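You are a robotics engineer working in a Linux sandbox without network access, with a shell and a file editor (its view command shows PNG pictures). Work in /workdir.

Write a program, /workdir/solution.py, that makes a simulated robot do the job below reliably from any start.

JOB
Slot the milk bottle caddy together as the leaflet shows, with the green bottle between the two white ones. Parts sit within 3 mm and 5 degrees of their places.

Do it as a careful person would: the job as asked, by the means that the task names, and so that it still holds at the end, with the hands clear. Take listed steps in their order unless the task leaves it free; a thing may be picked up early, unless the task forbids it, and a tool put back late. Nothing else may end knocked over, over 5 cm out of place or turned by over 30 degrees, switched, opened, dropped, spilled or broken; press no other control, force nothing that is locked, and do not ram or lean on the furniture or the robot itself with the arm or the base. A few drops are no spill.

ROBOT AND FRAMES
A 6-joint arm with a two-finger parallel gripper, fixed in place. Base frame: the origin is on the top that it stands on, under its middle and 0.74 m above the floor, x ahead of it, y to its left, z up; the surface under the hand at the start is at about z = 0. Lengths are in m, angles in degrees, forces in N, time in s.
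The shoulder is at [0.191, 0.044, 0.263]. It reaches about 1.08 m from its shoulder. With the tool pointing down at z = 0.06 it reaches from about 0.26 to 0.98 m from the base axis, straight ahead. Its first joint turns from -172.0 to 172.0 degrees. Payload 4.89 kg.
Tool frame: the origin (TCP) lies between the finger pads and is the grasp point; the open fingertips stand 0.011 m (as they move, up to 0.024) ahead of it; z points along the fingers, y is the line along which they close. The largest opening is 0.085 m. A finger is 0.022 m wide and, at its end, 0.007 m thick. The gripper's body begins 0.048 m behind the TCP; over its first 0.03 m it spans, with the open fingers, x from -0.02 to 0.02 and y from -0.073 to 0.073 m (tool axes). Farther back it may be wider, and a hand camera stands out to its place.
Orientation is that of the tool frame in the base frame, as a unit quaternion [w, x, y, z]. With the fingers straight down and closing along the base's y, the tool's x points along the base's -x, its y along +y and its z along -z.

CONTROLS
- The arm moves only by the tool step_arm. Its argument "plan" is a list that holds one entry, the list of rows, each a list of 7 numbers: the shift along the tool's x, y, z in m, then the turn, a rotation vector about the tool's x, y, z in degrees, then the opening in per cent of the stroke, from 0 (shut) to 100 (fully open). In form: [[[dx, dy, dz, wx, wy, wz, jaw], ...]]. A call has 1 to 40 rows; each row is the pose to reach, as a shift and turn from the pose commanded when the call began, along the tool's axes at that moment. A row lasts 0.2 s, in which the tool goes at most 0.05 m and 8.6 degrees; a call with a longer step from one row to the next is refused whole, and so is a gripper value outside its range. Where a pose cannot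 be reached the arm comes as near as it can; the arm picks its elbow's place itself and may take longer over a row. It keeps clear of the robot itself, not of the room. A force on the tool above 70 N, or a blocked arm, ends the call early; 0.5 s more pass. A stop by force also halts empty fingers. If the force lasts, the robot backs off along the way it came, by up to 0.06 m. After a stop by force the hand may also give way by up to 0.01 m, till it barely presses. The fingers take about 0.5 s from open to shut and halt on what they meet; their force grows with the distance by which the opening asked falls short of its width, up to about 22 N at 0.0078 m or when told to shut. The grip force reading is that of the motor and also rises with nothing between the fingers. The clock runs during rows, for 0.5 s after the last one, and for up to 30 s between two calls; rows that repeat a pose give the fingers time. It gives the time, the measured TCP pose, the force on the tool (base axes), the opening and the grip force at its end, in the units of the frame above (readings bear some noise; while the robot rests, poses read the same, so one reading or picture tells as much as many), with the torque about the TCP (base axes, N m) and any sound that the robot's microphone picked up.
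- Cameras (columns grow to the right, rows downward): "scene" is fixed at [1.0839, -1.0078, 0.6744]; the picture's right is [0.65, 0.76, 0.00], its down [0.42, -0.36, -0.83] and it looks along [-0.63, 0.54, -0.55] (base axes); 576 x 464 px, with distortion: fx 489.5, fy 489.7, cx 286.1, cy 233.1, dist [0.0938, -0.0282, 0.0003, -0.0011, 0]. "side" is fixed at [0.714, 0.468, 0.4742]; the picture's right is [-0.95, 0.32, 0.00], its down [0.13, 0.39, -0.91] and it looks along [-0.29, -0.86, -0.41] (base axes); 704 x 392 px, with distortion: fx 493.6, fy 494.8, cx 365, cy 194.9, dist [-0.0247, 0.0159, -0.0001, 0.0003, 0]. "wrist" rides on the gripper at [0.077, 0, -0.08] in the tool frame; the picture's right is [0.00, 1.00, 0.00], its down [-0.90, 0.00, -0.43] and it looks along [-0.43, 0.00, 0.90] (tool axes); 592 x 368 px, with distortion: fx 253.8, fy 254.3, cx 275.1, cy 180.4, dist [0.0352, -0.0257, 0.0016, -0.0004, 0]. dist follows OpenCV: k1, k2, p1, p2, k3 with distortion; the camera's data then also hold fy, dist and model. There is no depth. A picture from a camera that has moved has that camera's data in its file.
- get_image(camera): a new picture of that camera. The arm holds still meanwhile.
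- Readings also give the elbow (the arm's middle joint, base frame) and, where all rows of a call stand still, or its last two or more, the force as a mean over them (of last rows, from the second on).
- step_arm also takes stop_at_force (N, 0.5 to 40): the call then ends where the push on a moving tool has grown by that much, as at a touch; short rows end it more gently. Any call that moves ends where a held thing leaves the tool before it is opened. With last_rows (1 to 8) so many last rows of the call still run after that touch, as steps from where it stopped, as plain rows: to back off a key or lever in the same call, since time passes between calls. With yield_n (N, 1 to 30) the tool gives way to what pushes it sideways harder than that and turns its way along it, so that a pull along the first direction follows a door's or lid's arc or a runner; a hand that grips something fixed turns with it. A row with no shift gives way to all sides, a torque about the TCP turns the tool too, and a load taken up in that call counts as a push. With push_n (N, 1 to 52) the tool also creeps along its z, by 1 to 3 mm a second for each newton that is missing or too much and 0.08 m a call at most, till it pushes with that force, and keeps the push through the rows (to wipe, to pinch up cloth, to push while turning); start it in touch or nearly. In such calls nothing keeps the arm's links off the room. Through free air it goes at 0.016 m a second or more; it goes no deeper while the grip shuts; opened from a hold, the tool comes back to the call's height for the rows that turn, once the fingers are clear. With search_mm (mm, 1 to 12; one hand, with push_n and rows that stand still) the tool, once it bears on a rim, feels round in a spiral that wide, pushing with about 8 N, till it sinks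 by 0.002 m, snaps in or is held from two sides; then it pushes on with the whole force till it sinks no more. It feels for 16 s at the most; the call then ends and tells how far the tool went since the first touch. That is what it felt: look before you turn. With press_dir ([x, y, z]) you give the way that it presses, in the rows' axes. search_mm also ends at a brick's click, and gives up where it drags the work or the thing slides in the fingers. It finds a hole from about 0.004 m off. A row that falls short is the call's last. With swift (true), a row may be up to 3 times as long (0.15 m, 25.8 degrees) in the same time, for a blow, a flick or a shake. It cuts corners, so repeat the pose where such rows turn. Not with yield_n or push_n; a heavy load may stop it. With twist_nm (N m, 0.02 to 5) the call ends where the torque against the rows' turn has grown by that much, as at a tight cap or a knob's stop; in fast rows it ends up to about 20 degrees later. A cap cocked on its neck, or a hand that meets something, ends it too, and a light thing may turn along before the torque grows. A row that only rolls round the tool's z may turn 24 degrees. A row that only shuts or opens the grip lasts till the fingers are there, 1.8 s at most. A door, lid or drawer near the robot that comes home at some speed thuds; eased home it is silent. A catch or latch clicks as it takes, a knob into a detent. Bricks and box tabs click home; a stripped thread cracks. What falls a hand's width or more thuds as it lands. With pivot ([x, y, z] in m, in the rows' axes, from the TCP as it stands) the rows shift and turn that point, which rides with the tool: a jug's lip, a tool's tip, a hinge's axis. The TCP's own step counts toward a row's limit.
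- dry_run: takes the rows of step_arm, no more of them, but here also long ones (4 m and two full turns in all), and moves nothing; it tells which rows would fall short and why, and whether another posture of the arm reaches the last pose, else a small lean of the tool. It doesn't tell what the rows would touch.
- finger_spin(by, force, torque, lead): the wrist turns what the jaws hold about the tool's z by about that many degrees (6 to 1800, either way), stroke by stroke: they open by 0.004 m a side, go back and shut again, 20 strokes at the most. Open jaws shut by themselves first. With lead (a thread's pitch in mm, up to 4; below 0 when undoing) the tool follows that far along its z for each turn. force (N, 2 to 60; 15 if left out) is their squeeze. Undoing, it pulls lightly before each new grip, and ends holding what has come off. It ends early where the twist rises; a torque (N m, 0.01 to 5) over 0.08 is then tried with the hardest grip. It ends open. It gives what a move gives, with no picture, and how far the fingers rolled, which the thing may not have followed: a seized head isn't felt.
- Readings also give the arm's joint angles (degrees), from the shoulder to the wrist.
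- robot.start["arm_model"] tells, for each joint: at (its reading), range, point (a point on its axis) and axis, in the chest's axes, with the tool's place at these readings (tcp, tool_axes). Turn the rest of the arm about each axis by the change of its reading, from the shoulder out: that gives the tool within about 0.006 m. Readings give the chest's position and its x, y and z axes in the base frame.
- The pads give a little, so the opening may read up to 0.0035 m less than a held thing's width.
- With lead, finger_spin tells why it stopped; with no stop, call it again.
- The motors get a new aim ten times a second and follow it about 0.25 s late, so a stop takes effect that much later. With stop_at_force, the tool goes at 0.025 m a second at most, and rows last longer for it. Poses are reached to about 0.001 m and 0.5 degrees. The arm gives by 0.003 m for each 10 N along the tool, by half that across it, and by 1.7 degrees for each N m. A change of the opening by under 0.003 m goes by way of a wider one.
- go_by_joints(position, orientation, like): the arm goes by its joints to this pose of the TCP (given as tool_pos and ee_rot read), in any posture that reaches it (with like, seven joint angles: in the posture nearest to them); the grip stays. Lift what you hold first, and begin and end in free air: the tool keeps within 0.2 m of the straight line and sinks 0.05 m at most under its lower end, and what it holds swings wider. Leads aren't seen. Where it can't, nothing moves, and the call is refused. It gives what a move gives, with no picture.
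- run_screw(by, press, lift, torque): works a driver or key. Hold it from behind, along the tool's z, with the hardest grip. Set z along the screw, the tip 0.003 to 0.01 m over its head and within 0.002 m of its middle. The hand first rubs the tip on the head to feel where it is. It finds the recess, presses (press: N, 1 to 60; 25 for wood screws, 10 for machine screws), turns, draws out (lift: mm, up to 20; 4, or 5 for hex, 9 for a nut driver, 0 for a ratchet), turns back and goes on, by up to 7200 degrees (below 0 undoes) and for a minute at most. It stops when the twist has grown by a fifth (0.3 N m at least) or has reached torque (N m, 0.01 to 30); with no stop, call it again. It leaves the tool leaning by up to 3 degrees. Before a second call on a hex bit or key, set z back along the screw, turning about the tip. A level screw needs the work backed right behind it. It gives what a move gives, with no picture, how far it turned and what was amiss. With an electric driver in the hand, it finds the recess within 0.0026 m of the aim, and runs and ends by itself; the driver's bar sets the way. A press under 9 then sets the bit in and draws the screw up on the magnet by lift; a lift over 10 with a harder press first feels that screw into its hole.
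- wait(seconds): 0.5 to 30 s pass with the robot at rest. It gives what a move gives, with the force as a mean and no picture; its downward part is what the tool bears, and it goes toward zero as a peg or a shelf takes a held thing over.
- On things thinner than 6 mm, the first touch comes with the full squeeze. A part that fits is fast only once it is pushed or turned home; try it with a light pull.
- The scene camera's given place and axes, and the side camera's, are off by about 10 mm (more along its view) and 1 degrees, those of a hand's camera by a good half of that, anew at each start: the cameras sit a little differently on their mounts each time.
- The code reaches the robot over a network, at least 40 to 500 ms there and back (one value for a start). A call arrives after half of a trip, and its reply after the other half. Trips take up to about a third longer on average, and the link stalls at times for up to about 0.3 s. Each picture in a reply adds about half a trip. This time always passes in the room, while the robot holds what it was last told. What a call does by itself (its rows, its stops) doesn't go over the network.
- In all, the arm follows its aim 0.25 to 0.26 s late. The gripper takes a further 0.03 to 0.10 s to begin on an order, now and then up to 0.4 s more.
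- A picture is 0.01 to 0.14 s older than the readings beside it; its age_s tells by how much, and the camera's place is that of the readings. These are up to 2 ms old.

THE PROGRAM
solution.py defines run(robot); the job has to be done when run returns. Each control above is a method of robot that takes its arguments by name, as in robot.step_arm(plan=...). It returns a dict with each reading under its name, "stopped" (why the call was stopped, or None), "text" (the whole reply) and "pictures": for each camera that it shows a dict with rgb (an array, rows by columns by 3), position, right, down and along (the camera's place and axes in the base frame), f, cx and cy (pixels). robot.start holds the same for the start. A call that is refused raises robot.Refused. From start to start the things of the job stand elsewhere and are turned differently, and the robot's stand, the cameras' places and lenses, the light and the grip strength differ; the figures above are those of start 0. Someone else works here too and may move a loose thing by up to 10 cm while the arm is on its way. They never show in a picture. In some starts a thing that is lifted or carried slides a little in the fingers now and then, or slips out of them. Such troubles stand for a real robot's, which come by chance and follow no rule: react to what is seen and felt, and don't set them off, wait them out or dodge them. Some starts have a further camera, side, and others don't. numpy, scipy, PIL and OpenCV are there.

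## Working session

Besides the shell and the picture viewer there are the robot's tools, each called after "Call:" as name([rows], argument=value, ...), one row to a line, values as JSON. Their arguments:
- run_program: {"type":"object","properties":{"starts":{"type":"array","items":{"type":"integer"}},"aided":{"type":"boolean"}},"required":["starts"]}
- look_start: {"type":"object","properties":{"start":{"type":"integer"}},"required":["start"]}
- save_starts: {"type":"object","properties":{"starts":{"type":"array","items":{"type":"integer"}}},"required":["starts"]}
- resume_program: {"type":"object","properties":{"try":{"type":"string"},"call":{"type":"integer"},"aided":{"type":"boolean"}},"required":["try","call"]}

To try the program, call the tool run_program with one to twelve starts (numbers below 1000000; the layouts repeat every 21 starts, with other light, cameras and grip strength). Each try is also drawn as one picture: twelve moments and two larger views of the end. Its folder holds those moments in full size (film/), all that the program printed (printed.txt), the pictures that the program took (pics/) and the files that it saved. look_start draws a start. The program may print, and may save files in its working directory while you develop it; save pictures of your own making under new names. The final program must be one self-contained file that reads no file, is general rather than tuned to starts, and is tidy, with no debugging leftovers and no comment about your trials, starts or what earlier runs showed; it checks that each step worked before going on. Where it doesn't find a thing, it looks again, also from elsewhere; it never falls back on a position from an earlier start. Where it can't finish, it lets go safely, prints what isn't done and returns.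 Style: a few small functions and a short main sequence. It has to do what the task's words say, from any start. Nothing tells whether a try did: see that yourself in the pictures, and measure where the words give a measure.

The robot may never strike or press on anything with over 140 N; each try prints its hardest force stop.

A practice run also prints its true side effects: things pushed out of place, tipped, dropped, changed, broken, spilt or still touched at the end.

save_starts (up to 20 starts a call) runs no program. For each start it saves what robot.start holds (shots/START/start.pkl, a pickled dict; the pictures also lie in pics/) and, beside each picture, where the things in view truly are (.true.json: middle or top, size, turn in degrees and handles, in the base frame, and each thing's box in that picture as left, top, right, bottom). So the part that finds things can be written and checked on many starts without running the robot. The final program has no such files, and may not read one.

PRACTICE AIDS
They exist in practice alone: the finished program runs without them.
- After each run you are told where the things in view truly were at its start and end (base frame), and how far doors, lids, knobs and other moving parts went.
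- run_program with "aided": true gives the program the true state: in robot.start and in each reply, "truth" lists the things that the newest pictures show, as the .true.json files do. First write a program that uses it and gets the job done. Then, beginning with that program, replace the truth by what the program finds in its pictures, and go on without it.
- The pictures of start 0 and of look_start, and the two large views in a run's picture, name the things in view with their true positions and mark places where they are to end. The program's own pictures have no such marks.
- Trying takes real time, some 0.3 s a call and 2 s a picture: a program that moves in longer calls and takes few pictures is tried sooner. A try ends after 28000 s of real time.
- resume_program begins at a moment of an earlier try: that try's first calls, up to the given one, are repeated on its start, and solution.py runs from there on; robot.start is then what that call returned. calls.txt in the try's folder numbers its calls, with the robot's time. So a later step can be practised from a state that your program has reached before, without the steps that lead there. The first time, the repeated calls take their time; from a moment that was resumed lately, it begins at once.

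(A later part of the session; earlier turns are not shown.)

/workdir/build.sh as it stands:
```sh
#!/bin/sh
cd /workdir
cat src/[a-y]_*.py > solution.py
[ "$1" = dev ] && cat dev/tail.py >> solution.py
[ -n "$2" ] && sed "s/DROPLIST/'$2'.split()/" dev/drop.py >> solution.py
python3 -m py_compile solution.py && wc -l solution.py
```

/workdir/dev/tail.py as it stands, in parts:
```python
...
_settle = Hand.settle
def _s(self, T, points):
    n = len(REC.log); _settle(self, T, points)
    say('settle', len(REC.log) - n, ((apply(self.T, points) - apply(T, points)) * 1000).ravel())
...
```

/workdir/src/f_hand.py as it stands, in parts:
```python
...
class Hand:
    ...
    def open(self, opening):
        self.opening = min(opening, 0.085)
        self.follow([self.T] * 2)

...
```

```bash
cd /workdir && cat src/e_ways.py src/f_hand.py
```

```text
# ---------------------------------------------------------------- ways for the arm

SHOULDER = np.array([0.06, 0, 0.263])
STAND = Part('stand', np.eye(4))
Grasp = namedtuple('Grasp', 'T width cost')
Way = namedtuple('Way', 'cost grasp stage')


class Trouble(Exception):
    """A step went wrong and may be tried again."""


class NoWay(Trouble):
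    """The arm cannot get to a pose."""


class Stuck(Exception):
    """The job cannot be finished."""


def tool(yaw, lean):
    """The fingers pointing down; a positive lean raises the camera's side."""
    return turn('z', yaw) @ turn('y', 180 + lean)


def away(T):
    """The way that the open hand leaves a part: as near to upward as the pads allow."""
    closing = T[:3, 1]
    return -T[:3, 2] if abs(closing[2]) > 0.9 else unit(UP - closing[2] * closing)


def backed(T, distance):
    return pose(away(T) * distance / 1000) @ T


def sight(target, R, distance):
    """The tool's pose, turned about as R is, that shows a point in the middle of the camera's free view."""
    return pose(target) @ R @ pose((0, 0, -distance)) @ turn('y', 10) @ pose(-MOUNT[:3, 3])


def arm(T):
    """Wrist and forearm as balls, the hand's heading unwound, and the margin to the joints' limits."""
    z = T[:3, 2]
    wrist = T[:3, 3] - 0.242 * z - SHOULDER
    first = np.arctan2(wrist[1], wrist[0]) - np.arcsin(min(1, 0.134 / np.hypot(*wrist[:2])))
    across = np.array([-np.sin(first), np.cos(first), 0])
    back = unit(np.cross(across, z))
    bend = wrist + 0.1 * back
    fore = bend - 0.127 * across
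    reach = length(fore)
    along = (0.425 ** 2 - 0.392 ** 2 + reach ** 2) / (2 * reach)
    elbow = (along * fore + np.sqrt(max(0, 0.425 ** 2 - along ** 2)) * np.cross(fore, across)) / reach
    links = np.vstack([np.linspace(wrist - 0.015 * back, bend + 0.015 * back, 4),
                       np.linspace(bend, fore - 0.02 * across, 4), np.linspace(fore, elbow, 8)]) + SHOULDER
    last = -np.degrees(np.arctan2(back @ T[:3, 1], back @ T[:3, 0]))
    rough = np.degrees(first) - last
    heading = rough + (np.degrees(np.arctan2(-T[0, 1] - T[1, 0], T[1, 1] - T[0, 0])) - rough + 180) % 360 - 180
    upper = np.linspace(SHOULDER, SHOULDER + elbow, 8) + 0.138 * across
    apart = min(length(upper - T[:3, 3]).min() - 0.16, length(upper - apply(T, MOUNT[:3, 3])).min() - 0.11, reach - 0.165)
    margin = min((173 - abs(last)) / 10, (0.816 - reach) / 0.018, (0.94 - abs(across @ z)) / 0.1, apart / 0.04)
    return np.c_[links, np.full(len(links), 0.043)], heading, margin


def slack(poses, gap, parts, held=None, gripping=False):
    """For each pose, the clearance as a share of what is wanted: 1 is ample, 0 touches."""
    hand, balls, margins = hand_balls(round(max(gap, 0), 3)), [], []
    finger = (hand[:, 3] < 0.0085) & gripping
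    if held:
        hand = np.vstack([hand, moved(held.T, part_balls(held.kind))])
        finger = np.r_[finger, np.zeros(len(hand) - len(finger), bool)]
    for T in poses:
        links, _, margin = arm(T)
        balls.append(np.vstack([moved(T, hand) + np.outer(finger, (0, 0, 0.003, 0)), links]))
        margins.append(margin)
    wanted = np.r_[np.where(finger, 0.004, 0.015), np.full(len(links), 0.04)]
    return np.minimum(margins, (room(np.vstack(balls), parts + [STAND]).reshape(len(poses), -1) / wanted).min(1))


def blend(A, B):
    """The poses from A (0) to B (1), turning the way that the last joint can, and the angle between them."""
    a, b = arm(A)[1], arm(B)[1]
    start, end = turn('z', -a) @ pose(R=A[:3, :3]), turn('z', -b) @ pose(R=B[:3, :3])
    tilt = np.r_[0, 0, 0, rotvec(inv(start) @ end)]

    def at(s):
        return pose(A[:3, 3] + s * (B - A)[:3, 3]) @ turn('z', a + s * (b - a)) @ start @ twist(s * tilt)
    return at, abs(b - a) + np.degrees(length(tilt))


def between(A, B, step, degrees):
    at, angle = blend(A, B)
    count = int(max(length((B - A)[:3, 3]) / step, angle / degrees)) + 1
    return [at((i + 1) / count) for i in range(count)]


def route(A, B, gap, parts, held):
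    """The corners of a short way from A to B that keeps clear of the parts."""
    at, rng = blend(A, B)[0], np.random.default_rng(0)
    corners = [mm(z=z) @ T for T in (A, B) for z in (25, 60, 110, 170)]
    for s, r, inward, up in rng.uniform((0, -0.3, -0.08, 0), (1, 1.3, 0.2, 0.2), (60, 4)):
        p = at(s)[:3, 3]
        corners.append(pose(p - inward * unit(p * (1, 1, 0)) + (0, 0, up), at(np.clip(r, 0, 1))[:3, :3]))
    corners = [A, B] + [T for T, s in zip(corners, slack(corners, gap, parts, held)) if s > 0.5]
    first, last = slack([A, B], gap, parts, held)
    least = min(0.15, first - 0.02, max(0, last - 0.02))
    places = np.array([np.r_[T[:3, 3], 0.003 * arm(T)[1], 0.17 * T[:3, 2]] for T in corners])
    cost, checked = length(places[:, None] - places) + 0.05, set()
    for _ in range(400):
        total, before = dijkstra(cost, indices=0, return_predecessors=True)
        way = [1]
        while way[0]:
            way.insert(0, before[way[0]])
        legs = set(zip(way, way[1:])) - checked
        if not legs:
            break
        for i, j in legs:
            s = slack(between(corners[i], corners[j], 0.015, 4), gap, parts, held)
            cost[i, j] += 0.5 * (np.maximum(1 - s, 0) ** 2).sum() + 1000 * (s.min() < least)
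        checked |= legs
    if legs or total[1] > 1000:
        raise NoWay('the arm has no clear way')
    return [corners[i] for i in way[1:]]


@lru_cache(None)
def grasps(kind):
    """The ways to hold a part, with the tool's pose in the part's frame."""
    def grasp(tips, yaw, lean, width, cost, past=0):
        return Grasp(tips @ tool(yaw, lean) @ mm(z=past - 1000 * tip(width / 1000)), width / 1000, cost)

    def flatwise(x, z, thickness, lean):
        """Places for the fingertips, coming at either face, that keep just off what the part lies on."""
        y = 1.5 - thickness / 2 + 11 * np.sin(np.radians(abs(lean) % 90))
        return [turn('z', face) @ mm(x, y, z) @ turn('x', -90) for face in (0, 180)]

    if kind == 'board':
        return [grasp(tips, -90, lean, 36, abs(lean) / 500)
                for lean in (0, -20, 15, 45, 90, -35, 7) for tips in flatwise(0, 113, 12, lean)]
    if kind == 'bottle':
        return [grasp(mm(z=93.5), yaw, lean, 35, abs(lean) / 150, past=10)
                for yaw in range(0, 360, 15) for lean in (0, 15, 30, 45, 60, 90, -45, -60)]
    thickness, height, depths = (8, 40, (7, 20)) if kind == 'rail' else (12, 22, (3.5,))
    return [g for x, yaw in product((0, -25, 25), (0, 180)) for g in (
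        *(grasp(mm(x, 0, z + lean / 5), yaw, lean, thickness, (abs(x) + abs(lean - 12)) / 75 + z / 40)
          for lean in (12, 0, 25) for z in depths),
        *(grasp(tips, yaw, lean, height, (abs(x) + abs(lean)) / 75)
          for lean in (0, 12, -12) for tips in flatwise(x, height / 2, thickness, lean)))]


class Planner:
    """Rates ways to move a part among the other things, shunning poses of the tool that have failed."""

    def __init__(self, part, others, failed):
        self.part, self.others, self.failed, self.rated = part, others, failed, {}

    def strain(self, place, grasp):
        """0 where the hand is at ease holding the part in this pose and leaving it; infinite where it has no room."""
        T = place @ grasp.T
        key = (T.round(4) + 0.0).tobytes()
        if key not in self.rated:
            tilt, roll = T[2, 2], abs(T[2, 1])
            usable = tilt < 0.1 and (roll < 0.5 or place[2, 2] < 0.5)
            ease = slack([T, backed(T, 40)], grasp.width + 0.016, self.others, gripping=True).min() if usable else 0
            failures = sum(length((T - F)[:3, 3]) < 0.015 and length(rotvec(inv(F) @ T)) < 0.15 for F in self.failed)
            awkward = 2.5 * ramp(tilt, -0.68, -0.3) + roll + 0.7 * failures
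            self.rated[key] = max(0, 1 / ease - 1) + awkward if ease > 0.05 else np.inf
        return self.rated[key]

    def best_goal(self, grasp, goals, hand):
        """The cost and pose of the best goal for the part in this grasp, from this pose of the hand."""
        costs = [self.strain(T, grasp) + abs(arm(T @ grasp.T)[1] - arm(hand)[1]) / 2000 for T in goals]
        return min(costs), goals[np.argmin(costs)]

    def way(self, goals, stages):
        """The cost of the best way to a goal, its first grasp, and its first stage if it has one."""
        holds, poses = grasps(self.part.kind), [self.part.T] + goals + [T for _, T in stages]
        strain = np.array([[self.strain(T, grasp) for grasp in holds] for T in poses])
        moves = strain[:, None] + strain + [grasp.cost + 1 for grasp in holds]
        extra = [0] * (1 + len(goals)) + [cost for cost, _ in stages]
        total, before = dijkstra(moves.min(-1) + extra, indices=0, return_predecessors=True)
        first = last = 1 + total[1:1 + len(goals)].argmin()
        while before[first] > 0:
            first = before[first]
        return Way(total[last], holds[moves[0, first].argmin()], poses[first] if first > len(goals) else None)


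# ---------------------------------------------------------------- the hand

class Hand:
    def __init__(self, robot):
        self.robot, self.reply, self.opening = robot, robot.start, 0.085
        self.bias, self.fix, self.white = np.eye(4), np.eye(4), None

    @property
    def T(self):
        w, x, y, z = self.reply['ee_rot']
        return pose(self.reply['tool_pos'], Rotation.from_quat([x, y, z, w]).as_matrix()) @ self.bias

    @property
    def gap(self):
        return self.reply['finger_gap']

    def look(self):
        """A new view. The camera's given place also corrects the reading of the tool's pose."""
        view = View(self.robot.get_image(camera='wrist')['pictures']['wrist'], self.gap, self.fix, self.white)
        self.bias = self.bias @ inv(self.T) @ view.given @ inv(MOUNT)
        return view

    def follow(self, path, **options):
        """Moves through the poses. Returns why it was stopped, if it was."""
        while path:
            steps = [inv(self.T) @ T for T in path[:40]]
            rows = [[*S[:3, 3].tolist(), *np.degrees(rotvec(S)).tolist(), self.opening / 0.00085] for S in steps]
            rows = list(takewhile(lambda row: length(row[3:6]) < 150, rows))
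            self.reply, path = self.robot.step_arm(plan=[rows], **options), path[len(rows):]
            if self.reply['stopped']:
                return self.reply['stopped']
        return None

    def move(self, T, step=0.015):
        stopped = self.follow(between(self.T, T, step, 6))
        if stopped:
            raise Trouble(stopped)
        if length((T - self.T)[:3, 3]) > 0.01:
            raise NoWay('the arm fell short')

    def rise(self, height):
        self.move(mm(z=height) @ self.T, 0.008)

    def feel(self, shift, force):
        """Shifts slowly until something resists."""
        self.follow(between(self.T, shift @ self.T, 0.002, 1), stop_at_force=force)

    def over(self, T, up=UP):
        """How far (mm) the tool is above a pose."""
        return 1000 * (self.T - T)[:3, 3] @ up

    def settle(self, T, points, up=UP):
        """Goes to a pose and trims it until these points, which ride with the tool, are right over their places."""
        self.move(T, 0.008)
        for tolerance in np.linspace(0.0004, 0.0008, 8):
            miss = (apply(T, points) - apply(self.T, points)) @ (np.eye(3) - np.outer(up, up))
            if length(miss).max() < tolerance:
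                break
            self.move(T if length(miss - miss.mean(0)).max() > 0.0004 else pose(miss.mean(0)) @ self.T)

    def open(self, opening):
        self.opening = min(opening, 0.085)
        self.follow([self.T] * 2)

    def grips(self, grasp):
        return self.opening == 0 and abs(self.gap - grasp.width) < 0.004
```

```bash
cd /workdir && cat src/g_job.py
```

```text
# ---------------------------------------------------------------- the job

# The leaflet's steps after the floor: the part, its colour and its seats on the floor.
STEPS = [('board', 'walnut', [mm(x, 0, 6) @ turn('z', 90) for x in (-99, 99)]),
         ('rail', 'white', [mm(0, y, 30) for y in (-33.5, 33.5)]),
         ('bottle', 'white', [mm(x, 0, 6) for x in (-60, 60)]),
         ('bottle', 'green', [mm(z=6)]),
         ('handle', 'oak', [mm(z=127)])]
# Heights (mm) over its place at which a part is carried, is lined up, counts as in, and may be let go of to look;
# and the points that must line up.
Entry = namedtuple('Entry', 'hover lined_up seated caught points')
ENTRY = {'board': Entry(40, 16, 4, 7, [(-25, 0, 0), (25, 0, 0)]), 'bottle': Entry(85, 19, 5, 8, [(0, 0, 0)]),
         'rail': Entry(90, 52, 9, 15, [(-99, 0, 20), (99, 0, 20)]), 'handle': Entry(55, 34, 6, 12, [(-99, 0, 10), (99, 0, 10)]),
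         'lying': Entry(35, 10, 4, 12, [(0, 0, 30)])}
NUDGES = [(0, 0), (0, 0), (1.3, 0), (-1.3, 0), (0, 1.3), (0, -1.3), (2.5, 0), (-2.5, 0), (0, 2.5), (0, -2.5)]
# Points on the table, with the yaw, lean and distance from which the survey looks at them.
SURVEY = [(0.34, -0.78, 35, 0, 0.42), (0.44, -0.68, 35, 0, 0.42), (0.2, -0.62, 0, 30, 0.5), (0.41, -0.48, 0, 0, 0.42),
          (0.2, -0.42, 0, 30, 0.5), (0.31, -0.28, 0, 0, 0.42), (0.42, -0.16, 0, 0, 0.42), (0.34, -0.02, 0, 0, 0.42)]
# How far (mm, degrees) things may be off: lying on the table, and sliding or swinging between the pads.
LEVEL = np.array([4, 4, 0.3, 0.03, 0.03, 2])
SHIFT = (3, 3, 2, 1, 1, 2)
SLIDE = {'board': (3, 0.4, 3, 0.5, 5, 0.5), 'bottle': (2, 0.4, 3, 1, 3, 0.01),
         'rail': (1, 0.3, 7, 0.3, 0.5, 0.3), 'handle': (1, 0.3, 5, 0.3, 0.5, 0.3)}


def alike_poses(kind, T):
    return [T @ turn('z', yaw) for yaw in range(0, 360, 15 if kind == 'bottle' else 180)]


def misfit(part, T):
    """How far (m) a part's farthest point is from where it would be in a pose, or in one just like it."""
    X = part_balls(part.kind)[:, :3]
    return min(length(apply(part.T, X) - apply(U, X)).max() for U in alike_poses(part.kind, T))


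class Scene:
    """Keeps track of the things on the table and moves the hand among them."""

    def __init__(self, robot):
        self.hand, self.random = Hand(robot), np.random.default_rng(0)
        self.caddy, self.loose, self.blocks, self.views = [], [], [], []
        # Until the leaflet is found, the hand keeps out of the whole back of the table.
        self.leaflets = [Part('leaflet', mm(280, y, 0) @ turn('z', 90) @ turn('x', -30)) for y in (-400, -700)]
        self.held = self.grasp = self.taken_from = None
        self.failed = []

    @property
    def floor(self):
        return self.caddy[0]

    def things(self, *but):
        return [p for p in self.caddy + self.loose + self.blocks + self.leaflets if p not in but]

    def carried(self, T=np.eye(4)):
        """The held part with the tool at this pose."""
        return self.held and self.held.at(T @ inv(self.grasp.T))

    def check_grip(self):
        if self.held:
            self.held.T = self.hand.T @ inv(self.grasp.T)
            if not self.hand.grips(self.grasp):
                raise Trouble(f'the {self.held.kind} slipped out of the fingers')

    def move(self, T, step=0.015):
        self.hand.move(T, step)
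        self.check_grip()

    def go(self, T):
        for corner in route(self.hand.T, T, self.hand.gap, self.things(self.held), self.carried()):
            self.move(corner, 0.03)

    def look(self):
        view = self.hand.look()
        self.check_grip()
        view.held = [self.carried(self.hand.T)] if self.held else []
        return view

    def look_from(self, poses):
        """A view from the first of these poses that has room."""
        ease = slack(poses, self.hand.gap, self.things(self.held), self.carried())
        for best in np.argsort(-np.minimum(ease, 1), kind='stable')[:4]:
            with suppress(NoWay):
                self.go(poses[best])
                return self.look()
        raise NoWay('the camera cannot be brought into place')

    def look_around(self, place, yaws, distance):
        """Views of a place from several sides. What the hand holds stays upright."""
        level = turn('z', -arm(self.hand.T)[1]) @ pose(R=self.hand.T[:3, :3]) @ turn('y', -10)
        leans = [level] if self.held else [tool(0, lean) for lean in (20, 5, -15)]
        return [self.look_from([sight(place, turn('z', yaw + aside) @ R, distance + farther)
                                for asides in ((0, 20, -20, 45, -45), (80, -80, 120, -120))
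                                for farther in (0, 0.06) for aside in asides for R in leans]) for yaw in yaws]

    def look_aside(self, part, hover):
        """A view from beside a pose of the tool, where most of a part shows past the hand and what it holds."""
        lens, heading = self.views[-1], turn('z', arm(hover)[1])

        def shown(T):
            camera = T @ MOUNT @ self.hand.fix
            X = apply(part.T, visible_edges(part, camera[:3, 3])[0])
            u = lens.project(X, camera)
            blocking = self.things(part, self.held) + ([self.carried(T)] if self.held else [])
            hidden = np.any([p.hides(X, camera[:3, 3], 0) for p in blocking], axis=0)
            return (lens.shows(u) & (u[:, 1] < 200) & ~hidden).sum() / length(camera[:3, 3] - part.middle) ** 0.5

        poses = [heading @ mm(*shift) @ inv(heading) @ hover
                 for shift in product((-70, 0, 70), (-110, -60, 60, 110), (20, 70))]
        return self.look_from(sorted(poses, key=shown, reverse=True))

    def scan(self):
        """Looks over the whole table, a little differently each time."""
        self.go(pose((0, 0, max(0, 0.32 - self.hand.T[2, 3]))) @ self.hand.T)
        stations = SURVEY + self.random.uniform(-1, 1, (len(SURVEY), 5)) * (0.02, 0.02, 15, 4, 0) * bool(self.views)
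        self.views = [self.look_from([sight((x, y, 0), tool(yaw, lean + more), distance) for more in (0, 8, -8)])
                      for x, y, yaw, lean, distance in stations[::1 if self.hand.T[1, 3] < -0.4 else -1]]

    def note_leaflet(self):
        leaflet = find_leaflet(self.views)
        if leaflet:
            self.leaflets = [leaflet]

    def measure_camera(self):
        """Finds the floor and measures the camera's place on it. False if the views do not agree."""
        self.scan()
        self.hand.white = table_colour(self.views)
        for view in self.views:
            view.adjust(self.hand.fix, self.hand.white)
        self.note_leaflet()
        guessed = resting(self.views, 'floor', 'walnut')
        self.caddy = confirmed(guessed, self.views, self.leaflets, (6, 6, 12, 0.1, 0.1, 2))[:1]
        if not self.caddy:
            return False
        self.floor.T[2, 3] = 0
        near = self.look_around(self.floor.T[:3, 3] + (0, 0, 0.02), (60, -20, -100, -190), 0.25)
        self.views += near
        self.hand.fix = calibrate(self.floor, self.views, self.leaflets, self.hand.fix, self.hand.white)
        self.note_leaflet()
        return min(agreement([trace(view, self.floor, self.leaflets, 2)]) for view in near) > SEEN

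    def survey(self):
        if not any(self.measure_camera() for _ in range(3)):
            raise Stuck("the caddy's floor was not found")
        missing = []
        for kind, colour, seats in STEPS:
            found = confirmed(resting(self.views, kind, colour), self.views, self.things())[:len(seats)]
            self.loose += found
            missing += [Part(kind, self.floor.T, colour) for _ in seats[len(found):]]
        for part in missing:
            self.loose.append(part.at(self.search(part)))
        self.blocks = [Part('blocks', p.T) for p in self.loose if p.kind == 'rail']

    def search(self, part, hints=()):
        """The pose of a part that is not where it was thought to be: close by, else anywhere on the table."""
        x, y, _ = part.middle
        others = self.things(part, self.held, *(self.caddy if part is self.floor else []))
        for area in ((x - 0.2, x + 0.2, y - 0.2, y + 0.2), TABLE, TABLE):
            if area is TABLE and not self.held:
                self.scan()
                views = self.views
            else:
                views = self.look_around(np.array([x, y, 0.03]), self.random.uniform(-20, 20) + np.array([60, 0, -60]), 0.33)
            guessed = [p for p in resting(views, part.kind, part.colour, area, rests=2, supports=(2, 18))
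                       if room(p.balls, self.leaflets).min() > -0.008 or p.kind == 'floor']
            found = confirmed([part.at(T) for T in hints] + guessed, views, others, (5, 5, 6, 5, 5, 3))
            if found:
                return found[0].T
        raise Stuck(f'a {part.colour} {part.kind} was not found')

    def refit(self, part, views, spread):
        motion, score = fit([part], views, self.things(part), spread)
        if score > SEEN:
            part.T = motion @ part.T
        return score > SEEN

    def shift_caddy(self, motion):
        for part in self.caddy:
            part.T = motion @ part.T

    def refit_caddy(self, views, spread=LEVEL):
        frame = [p for p in self.caddy if p.colour == 'walnut']
        motion, score = fit(frame, views, self.things(self.held, *frame), spread)
        if score > SEEN:
            self.shift_caddy(motion)
        return score > SEEN

    def find_caddy(self):
        """Finds the caddy again after it has been moved."""
        T = min(alike_poses('floor', self.search(self.floor)), key=lambda T: length(rotvec(inv(T) @ self.floor.T)))
        level = pose(T[:3, 3] * (1, 1, 0) + self.floor.T[:3, 3] * (0, 0, 1)) @ turn('z', np.degrees(np.arctan2(T[1, 0], T[0, 0])))
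        self.shift_caddy(level @ inv(self.floor.T))

    def refit_held(self, view, spread):
        """Measures how the part sits between the pads, where it can slide and swing."""
        closing, up = self.hand.T[:3, 1], away(self.hand.T)
        frame = pose((self.hand.T @ mm(z=15))[:3, 3], np.array([np.cross(closing, up), closing, up]).T)
        view = copy(view)
        view.held = []
        motion, score = fit([self.held], [view], self.things(self.held), spread, frame, reach=16)
        if score > SEEN:
            self.held.T = motion @ self.held.T
            self.grasp = self.grasp._replace(T=inv(self.held.T) @ self.hand.T)

    def gone(self, part, views):
        """Whether the views should show a part and do not."""
        others = self.things(part)
        shown = sum(len(t.points) for t in (trace(view, part, others, 1) for view in views) if t)
        return shown > 60 and fit([part], views, others, SHIFT)[1] < SEEN / 2


class Job(Scene):
    """Moves the parts."""

    def stages(self, part, spare):
        """Poses on the floor in which a part may be put down to be taken in another grasp, with their costs."""
        if part.kind == 'bottle':
            return []
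        if part.kind != 'board':
            return [(0, mm(z=152) @ turn('z', yaw) @ RESTS[part.kind][1][0] @ inv(MIDDLE[part.kind])) for yaw in (0, 180)]
        others = self.things(part, self.floor)
        lying = [(abs(x) / 250, mm(x, 0, 24) @ turn('z', yaw) @ FLAT @ mm(z=-55))
                 for x in (0, -50, 50) for yaw in range(0, 360, 30)]
        return ([(cost, S) for cost, S in lying if room(part.at(self.floor.T @ S).balls, others).min() > 0.015]
                + [(0.5, S) for seat in spare for S in alike_poses('board', seat)])

    def plan(self, part, seat, spare):
        stages = [(cost, self.floor.T @ S) for cost, S in self.stages(part, spare)]
        return Planner(part, self.things(part), self.failed).way(alike_poses(part.kind, self.floor.T @ seat), stages)

    def approach(self, part, grasp):
        """Brings the open hand to a part and measures where the part and its neighbours are."""
        self.hand.open(grasp.width + 0.016)
        hover = backed(part.T @ grasp.T, 45)
        if hover[2, 2] < -0.3:
            views = [self.look_aside(part, hover), self.look_from([hover])]
        else:
            views = self.look_around(part.middle, (30, -30), 0.2)
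        for other in self.loose:
            if other is not part and length(other.middle - part.middle) < 0.2 and self.gone(other, views):
                before, other.T = other.T, self.search(other, [other.T])
                if misfit(other, before) > 0.01:
                    raise Trouble(f'a {other.kind} nearby has been moved')
        if not self.refit(part, views, SHIFT) or agreement([trace(views[1], part, self.things(part), 2)]) < 0.7 * SEEN:
            raise Trouble(f'the {part.kind} is not where it was')
        if length((hover - self.hand.T)[:3, 3]) > 0.01:
            self.go(hover)

    def pick(self, part, grasp):
        self.approach(part, grasp)
        hand, T = self.hand, part.T @ grasp.T
        hand.settle(backed(T, 22 if T[2, 2] < -0.3 else 42), np.array([(0, 0, 0.02)]), away(T))
        hand.feel(pose(away(T) * -hand.over(T, away(T)) / 1000), 4)
        if hand.over(T, away(T)) < 7:
            hand.open(0)
        if not hand.grips(grasp):
            self.failed.append(T)
            raise Trouble(f'the fingers did not get round the {part.kind}')
        offset = inv(hand.T) @ T
        centring = twist(np.r_[offset[:3, 3], rotvec(offset)] * (0, 1, 0, 1, 0, 1))
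        self.held, self.grasp, self.taken_from = part, grasp._replace(T=inv(part.T) @ hand.T @ centring), part.T
        self.refit_held(self.look(), (1.5, 0.3, 0.3, 0.2, 0.3, 0.3))

    def hover_over(self, goals, height):
        """Carries the held part over the best of these poses on the floor, and checks where the floor is."""
        for _ in range(3):
            planner = Planner(self.held, self.things(self.held), self.failed)
            cost, T = planner.best_goal(self.grasp, [self.floor.T @ S for S in goals], self.hand.T)
            if cost == np.inf:
                break
            goal, hover = inv(self.floor.T) @ T, mm(z=height) @ T @ self.grasp.T
            views = [self.look_aside(self.floor, hover), self.look_from([hover])]
            self.refit_held(views[1], SLIDE[self.held.kind])
            if self.refit_caddy(views):
                return goal
            self.find_caddy()
        raise Trouble(f'the {self.held.kind} cannot be brought over its place')

    def lower(self, goal, entry):
        """Lines the held part up and lowers it; where it lands on a rim, tries again a little aside."""
        hand, part = self.hand, self.held
        for attempt, nudge in enumerate(NUDGES):
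            self.move(mm(z=entry.lined_up) @ self.floor.T @ goal @ self.grasp.T, 0.008)
            view = self.look()
            self.refit_held(view, SLIDE[part.kind])
            self.refit_caddy([view], LEVEL / 4)
            T = self.floor.T @ mm(*nudge) @ goal @ self.grasp.T
            hand.settle(mm(z=entry.lined_up) @ T, apply(inv(self.grasp.T), np.divide(entry.points, 1000)))
            hand.feel(mm(z=-hand.over(T) - 7), 8)
            self.check_grip()
            if hand.over(T) < (entry.caught if attempt else entry.seated):
                return
            hand.rise(entry.lined_up - hand.over(T))
        self.failed.append(T)
        raise Trouble(f'the {part.kind} does not go in')

    def release(self):
        """Opens the hand and takes it clear."""
        self.held = None
        self.hand.open(max(self.hand.gap + 0.012, self.hand.opening))
        with suppress(NoWay):
            self.hand.move(backed(self.hand.T, 45), 0.008)

    def place(self, part, goals):
        lying = abs(goals[0][2, 2]) < 0.5
        entry = ENTRY['lying' if lying else part.kind]
        self.move(mm(z=30) @ self.hand.T, 0.008)
        goal = self.hover_over(goals, entry.hover)
        self.lower(goal, entry)
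        part.T = self.floor.T @ goal
        self.release()
        if not lying:
            views = [self.look(), self.look_aside(part, self.hand.T)]
            self.refit_caddy(views)
            part.T = self.floor.T @ goal
            if not self.refit(part, views, (1.5, 1.5, 6, 2, 2, 1)):
                raise Trouble(f'the {part.kind} is not seen in its seat')

    def let_go(self):
        """Frees the hand. What it still holds goes back to where it came from; what it lost is taken to have fallen."""
        if self.held and self.hand.grips(self.grasp):
            T = self.taken_from @ self.grasp.T
            self.go(mm(z=30) @ T)
            self.hand.settle(mm(z=20) @ T, np.zeros((1, 3)))
            self.hand.feel(mm(z=-26), 5)
            self.check_grip()
        elif self.held:
            self.held.T = pose(-UP * room(self.held.balls, []).min()) @ self.held.T
        self.release()

    def make_room(self):
        """Pushes the leaflet back a little while it rests on the floor or stands right against it."""
        for _ in range(2):
            leaflet = self.leaflets[0]
            back = unit(leaflet.T[:3, 1] * (1, 1, 0))
            corners = apply(self.floor.T, np.array(list(product((-0.12, 0.12), (-0.047, 0.047), (0.018,)))))
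            overlap = apply(inv(leaflet.T), corners)[:, 1].max() / (leaflet.T[:3, 1] @ back)
            if len(self.leaflets) > 1 or overlap < -0.005:
                return
            tips = apply(leaflet.T, np.array([0, 0, 0.06])) - 0.036 * back
            self.hand.open(0)
            self.go(pose(tips + (0, 0, tip(0))) @ tool(np.degrees(np.arctan2(back[1], back[0])), 0))
            self.hand.feel(pose(back * (0.025 + min(overlap + 0.014, 0.04))), 12)
            self.hand.move(pose((0, 0, 0.04) - 0.06 * back) @ self.hand.T)
            self.scan()
            self.note_leaflet()

    def transfer(self, part, seat, spare):
        """Makes the next move of a part on the way to its seat."""
        way = self.plan(part, seat, spare)
        if way.cost == np.inf:
            raise Stuck(f'the hand has no room to move the {part.colour} {part.kind}')
        try:
            self.pick(part, way.grasp)
        except NoWay:
            self.failed.append(part.T @ way.grasp.T)
            raise
        self.place(part, alike_poses(part.kind, seat) if way.stage is None else [inv(self.floor.T) @ way.stage])

    def assemble(self, kind, colour, seats):
        """Puts one part into the seat that is hardest to get at, and returns the seats that are left."""
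        part = min((p for p in self.loose if (p.kind, p.colour) == (kind, colour)),
                   key=lambda p: length(p.middle - self.floor.middle))
        seat = max(seats, key=lambda seat: self.plan(part, seat, [S for S in seats if S is not seat]).cost)
        spare, lost = [S for S in seats if S is not seat], False
        for _ in range(16):
            try:
                if lost:
                    self.let_go()
                    part.T, lost = self.search(part, [before] + [self.floor.T @ S for S in seats]), False
                else:
                    before = part.T
                    self.transfer(part, seat, spare)
            except Trouble as why:
                print(f'Trying again: {why}.')
                lost = True
            if not lost and misfit(part, self.floor.T @ seat) < 0.0028:
                part.T = self.floor.T @ seat
                self.loose.remove(part)
                self.caddy.append(part)
                return spare
        raise Stuck(f'the {colour} {kind} did not go into its seat')

    def check(self):
        """Looks at the finished caddy from two sides, and names the parts that are not in their seats."""
        views = self.look_around(self.floor.T[:3, 3] + (0, 0, 0.07), (40, -50), 0.3)
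        self.refit_caddy(views)
        amiss = []
        for part in self.caddy[1:]:
            seat = part.T
            if not self.refit(part, views, (1.5, 1.5, 4, 1, 1, 0.01)) or misfit(part, seat) > 0.003:
                amiss.append(f'{part.colour} {part.kind}')
        if amiss:
            raise Stuck('not seen in its seat: ' + ', '.join(amiss))


def run(robot):
    job = Job(robot)
    try:
        job.survey()
        job.make_room()
        for kind, colour, seats in STEPS:
            while seats:
                seats = job.assemble(kind, colour, seats)
        job.check()
        print('The caddy is together.')
    except (Stuck, Trouble, robot.Refused) as why:
        with suppress(Trouble, robot.Refused):
            job.let_go()
        print(f'Not finished: {why}. Still loose:', ', '.join(f'{p.colour} {p.kind}' for p in job.loose) or 'nothing')
```

```bash
cd /workdir && python3 - <<'E'
s=open('dev/tail.py').read()
s=s.replace("def _s(self, T, points):\n    n = len(REC.log); _settle(self, T, points)","def _s(self, T, points, *a):\n    n = len(REC.log); _settle(self, T, points, *a)")
open('dev/tail.py','w').write(s)
E
./build.sh dev "rail bottle bottle bottle handle"; cat dev/ed.py dev/res.py dev/show.py dev/calls.py; ls runs
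```

```text
1320 solution.py
def sub(f,a,b):
    f='/workdir/src/'+f if '/' not in f else f
    s=open(f).read(); assert s.count(a)==1,(f,a,s.count(a)); open(f,'w').write(s.replace(a,b))
def cut(f,a,b,new):
    f='/workdir/src/'+f if '/' not in f else f
    s=open(f).read(); assert s.count(a)==1,(f,a,s.count(a)); i=s.index(a); j=s.index(b,i) if b else len(s); open(f,'w').write(s[:i]+new+s[j:])
import sys,glob,re
for d in sorted(glob.glob(f'/workdir/runs/{sys.argv[1]}_*')):
    print('==',d.split('/')[-1])
    for l in open(d+'/trace.txt'):
        l=l.rstrip()
        m=re.search(r'-> (\d\.\d\d) d',l); e=re.search(r'err \[(.*?)\]',l); f=re.search(r'feel left \[(.*?)\]',l)
        odd=any(w in l for w in ('raised','stop','SOUND','let_go','search','False'+' fix'))
        if m and float(m.group(1))<float(sys.argv[2] if len(sys.argv)>2 else .3): odd=True
        if e and max(abs(float(x)) for x in e.group(1).split())>(5 if 'held' in l else 3): odd=True
        if f and float(f.group(1).split()[2])>11: odd=True
        if 'pick ====' in l: last=l.split('====')[1]
        if odd: print('  ',l[:150],'<'+last if 'feel' in l else '')
exec(open('/workdir/dev/lab.py').read())
R=Run(sys.argv[1]); ims=[]; k=float(sys.argv[3]) if len(sys.argv)>3 else 1
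for i in eval(sys.argv[2]):
    v=R.view(i); v.held=[]
    ims.append(draw(v,R.fitted(i) or R.parts(i),k=k) if len(sys.argv)<5 else draw(v,[],k=k,mask=False))
sheet(ims,1 if k>=2 or len(ims)==1 else 2 if len(ims)<7 else 3)
import pickle,sys,numpy as np
np.set_printoptions(precision=3,suppress=True,linewidth=220)
L=pickle.load(open(f'/workdir/runs/{sys.argv[1]}/log.pkl','rb'))
for i in range(int(sys.argv[2]),min(len(L),int(sys.argv[3])+1)):
    n,kw,r=L[i]
    p=kw.get('plan',[[]])[0]
    extra=[l for l in r.get('text','').split('\n') if l.split(':')[0] not in ('t','tool_pos','ee_rot','ft_force','wrist_torque','finger_gap','grasp_force','joint angles','elbow','chest position','chest axes')]
    ja=[l for l in r.get('text','').split('\n') if l.startswith('joint angles')]
    print(i,n,len(p),np.array(p[-1]) if p else '',{k:v for k,v in kw.items() if k!='plan'},'->',r.get('t'),r.get('tool_pos'),r.get('ee_rot'),r.get('finger_gap'),r.get('ft_force'),ja[0][13:] if ja else '',[e[:int(sys.argv[4]) if len(sys.argv)>4 else 150] for e in extra] if n!='get_image' else '')
002_start1
003_start7
004_start7
005_start0
006_start7
007_start0
007_start1
007_start12
007_start14
007_start15
007_start19
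007_start3
007_start4
007_start5
007_start6
007_start8
007_start9
008_start7
009_start0
009_start7
010_start0
010_start3
010_start4
010_start8
011_start3
012_start1
012_start3
012_start5
012_start6
012_start8
012_start9
013_start10
013_start11
013_start12
013_start13
013_start14
013_start15
013_start16
013_start17
013_start18
013_start19
014_start12
014_start7
```

Call:
run_program(starts=[7,12], aided=true)

```text
start 7: the program ran to its end; ended at 999 s after 501 calls; force stops 0; side effects: caddy bottle1 is still touched; picture: runs/015_start7/film.png
truly, at the start (base frame, m): caddy floor middle [0.364, -0.418, 0.009], turned 74.0 degrees; caddy end board middle [0.357, -0.786, 0.01], turned 96.0 degrees; caddy side rail middle [0.393, -0.062, 0.024], turned 175.0 degrees; caddy end board middle [0.344, -0.659, 0.01], turned 96.0 degrees; caddy side rail middle [0.398, -0.002, 0.024], turned 175.0 degrees; caddy handle middle [0.387, -0.129, 0.015], turned 175.0 degrees; white milk bottle middle [0.511, -0.616, 0.054], turned -53.0 degrees; green milk bottle middle [0.514, -0.792, 0.054], turned -174.0 degrees; white milk bottle middle [0.506, -0.708, 0.054], turned -174.0 degrees; caddy leaflet middle [0.049, -0.447, 0.133], turned 81.0 degrees; caddy rail tray middle [0.394, -0.042, 0.009], turned 85.0 degrees
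truly, at the end (base frame, m): caddy floor middle [0.364, -0.417, 0.009], turned 74.0 degrees; caddy end board middle [0.254, -0.279, 0.047], turned 179.0 degrees; caddy side rail middle [0.425, -0.031, 0.016], turned 175.0 degrees; caddy end board middle [0.223, -0.476, 0.047], turned -18.0 degrees; caddy side rail middle [0.261, -0.381, 0.013], turned -97.0 degrees; caddy handle middle [0.387, -0.129, 0.015], turned 175.0 degrees; white milk bottle middle [0.348, -0.475, 0.056], turned -19.0 degrees; green milk bottle middle [0.363, -0.251, 0.159], turned -46.0 degrees; white milk bottle middle [0.38, -0.359, 0.056], turned -152.0 degrees; caddy rail tray middle [0.394, -0.041, 0.009], turned 85.0 degrees; caddy leaflet middle [0.049, -0.447, 0.133], turned 81.0 degrees
Trying again: the rail slipped out of the fingers.
STUCK the hand has no room to move the white rail
Trying again: the fingers did not get round the rail.
Trying again: the fingers did not get round the rail.
Trying again: the fingers did not get round the rail.
Trying again: the bottle slipped out of the fingers.
Trying again: the bottle slipped out of the fingers.
Trying again: the bottle slipped out of the fingers.
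Trying again: the bottle is not seen in its seat.
Trying again: the bottle cannot be brought over its place.
Trying again: the arm has no clear way.
Trying again: the arm has no clear way.
Trying again: the arm has no clear way.
Trying again: the arm has no clear way.
Trying again: the arm has no clear way.
Trying again: the arm has no clear way.
Trying again: the arm has no clear way.
Trying again: the arm has no clear way.
Trying again: the arm has no clear way.
Trying again: the arm has no clear way.
Trying again: the arm has no clear way.
STUCK the green bottle did not go into its seat
Not finished: the arm has no clear way. Still loose: green bottle, oak handle
calls 502 t 998 cpu 150

start 12: the program ran to its end; ended at 828 s after 499 calls; force stops 0; side effects: none; picture: runs/015_start12/film.png
truly, at the start (base frame, m): caddy floor middle [0.29, -0.42, 0.009], turned 70.0 degrees; caddy end board middle [0.28, -0.853, 0.01], turned 83.0 degrees; caddy side rail middle [0.324, -0.103, 0.024], turned 166.0 degrees; caddy end board middle [0.296, -0.726, 0.01], turned 83.0 degrees; caddy side rail middle [0.339, -0.045, 0.024], turned 166.0 degrees; caddy handle middle [0.468, -0.425, 0.011], turned -114.0 degrees; white milk bottle middle [0.464, -0.711, 0.054], turned -84.0 degrees; green milk bottle middle [0.415, -0.891, 0.054], turned 79.0 degrees; white milk bottle middle [0.443, -0.809, 0.054], turned 173.0 degrees; caddy leaflet middle [-0.005, -0.427, 0.133], turned 79.0 degrees; caddy board tray middle [0.349, -0.797, 0.007], turned 83.0 degrees
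truly, at the end (base frame, m): caddy floor middle [0.29, -0.419, 0.009], turned 70.0 degrees; caddy end board middle [0.324, -0.326, 0.079], turned 160.0 degrees; caddy side rail middle [0.259, -0.408, 0.05], turned -110.0 degrees; caddy end board middle [0.257, -0.513, 0.079], turned 160.0 degrees; caddy side rail middle [0.322, -0.431, 0.05], turned -110.0 degrees; caddy handle middle [0.291, -0.419, 0.138], turned -110.0 degrees; white milk bottle middle [0.271, -0.476, 0.056], turned 76.0 degrees; green milk bottle middle [0.29, -0.42, 0.056], turned 109.0 degrees; white milk bottle middle [0.311, -0.363, 0.056], turned 176.0 degrees; caddy board tray middle [0.349, -0.8, 0.007], turned 84.0 degrees; caddy leaflet middle [-0.005, -0.427, 0.133], turned 79.0 degrees
Trying again: the fingers did not get round the board.
Trying again: the rail slipped out of the fingers.
Trying again: the bottle slipped out of the fingers.
Trying again: a bottle nearby has been moved.
Trying again: the bottle slipped out of the fingers.
Trying again: the bottle slipped out of the fingers.
Trying again: the handle slipped out of the fingers.
The caddy is together.
calls 500 t 828 cpu 91
```

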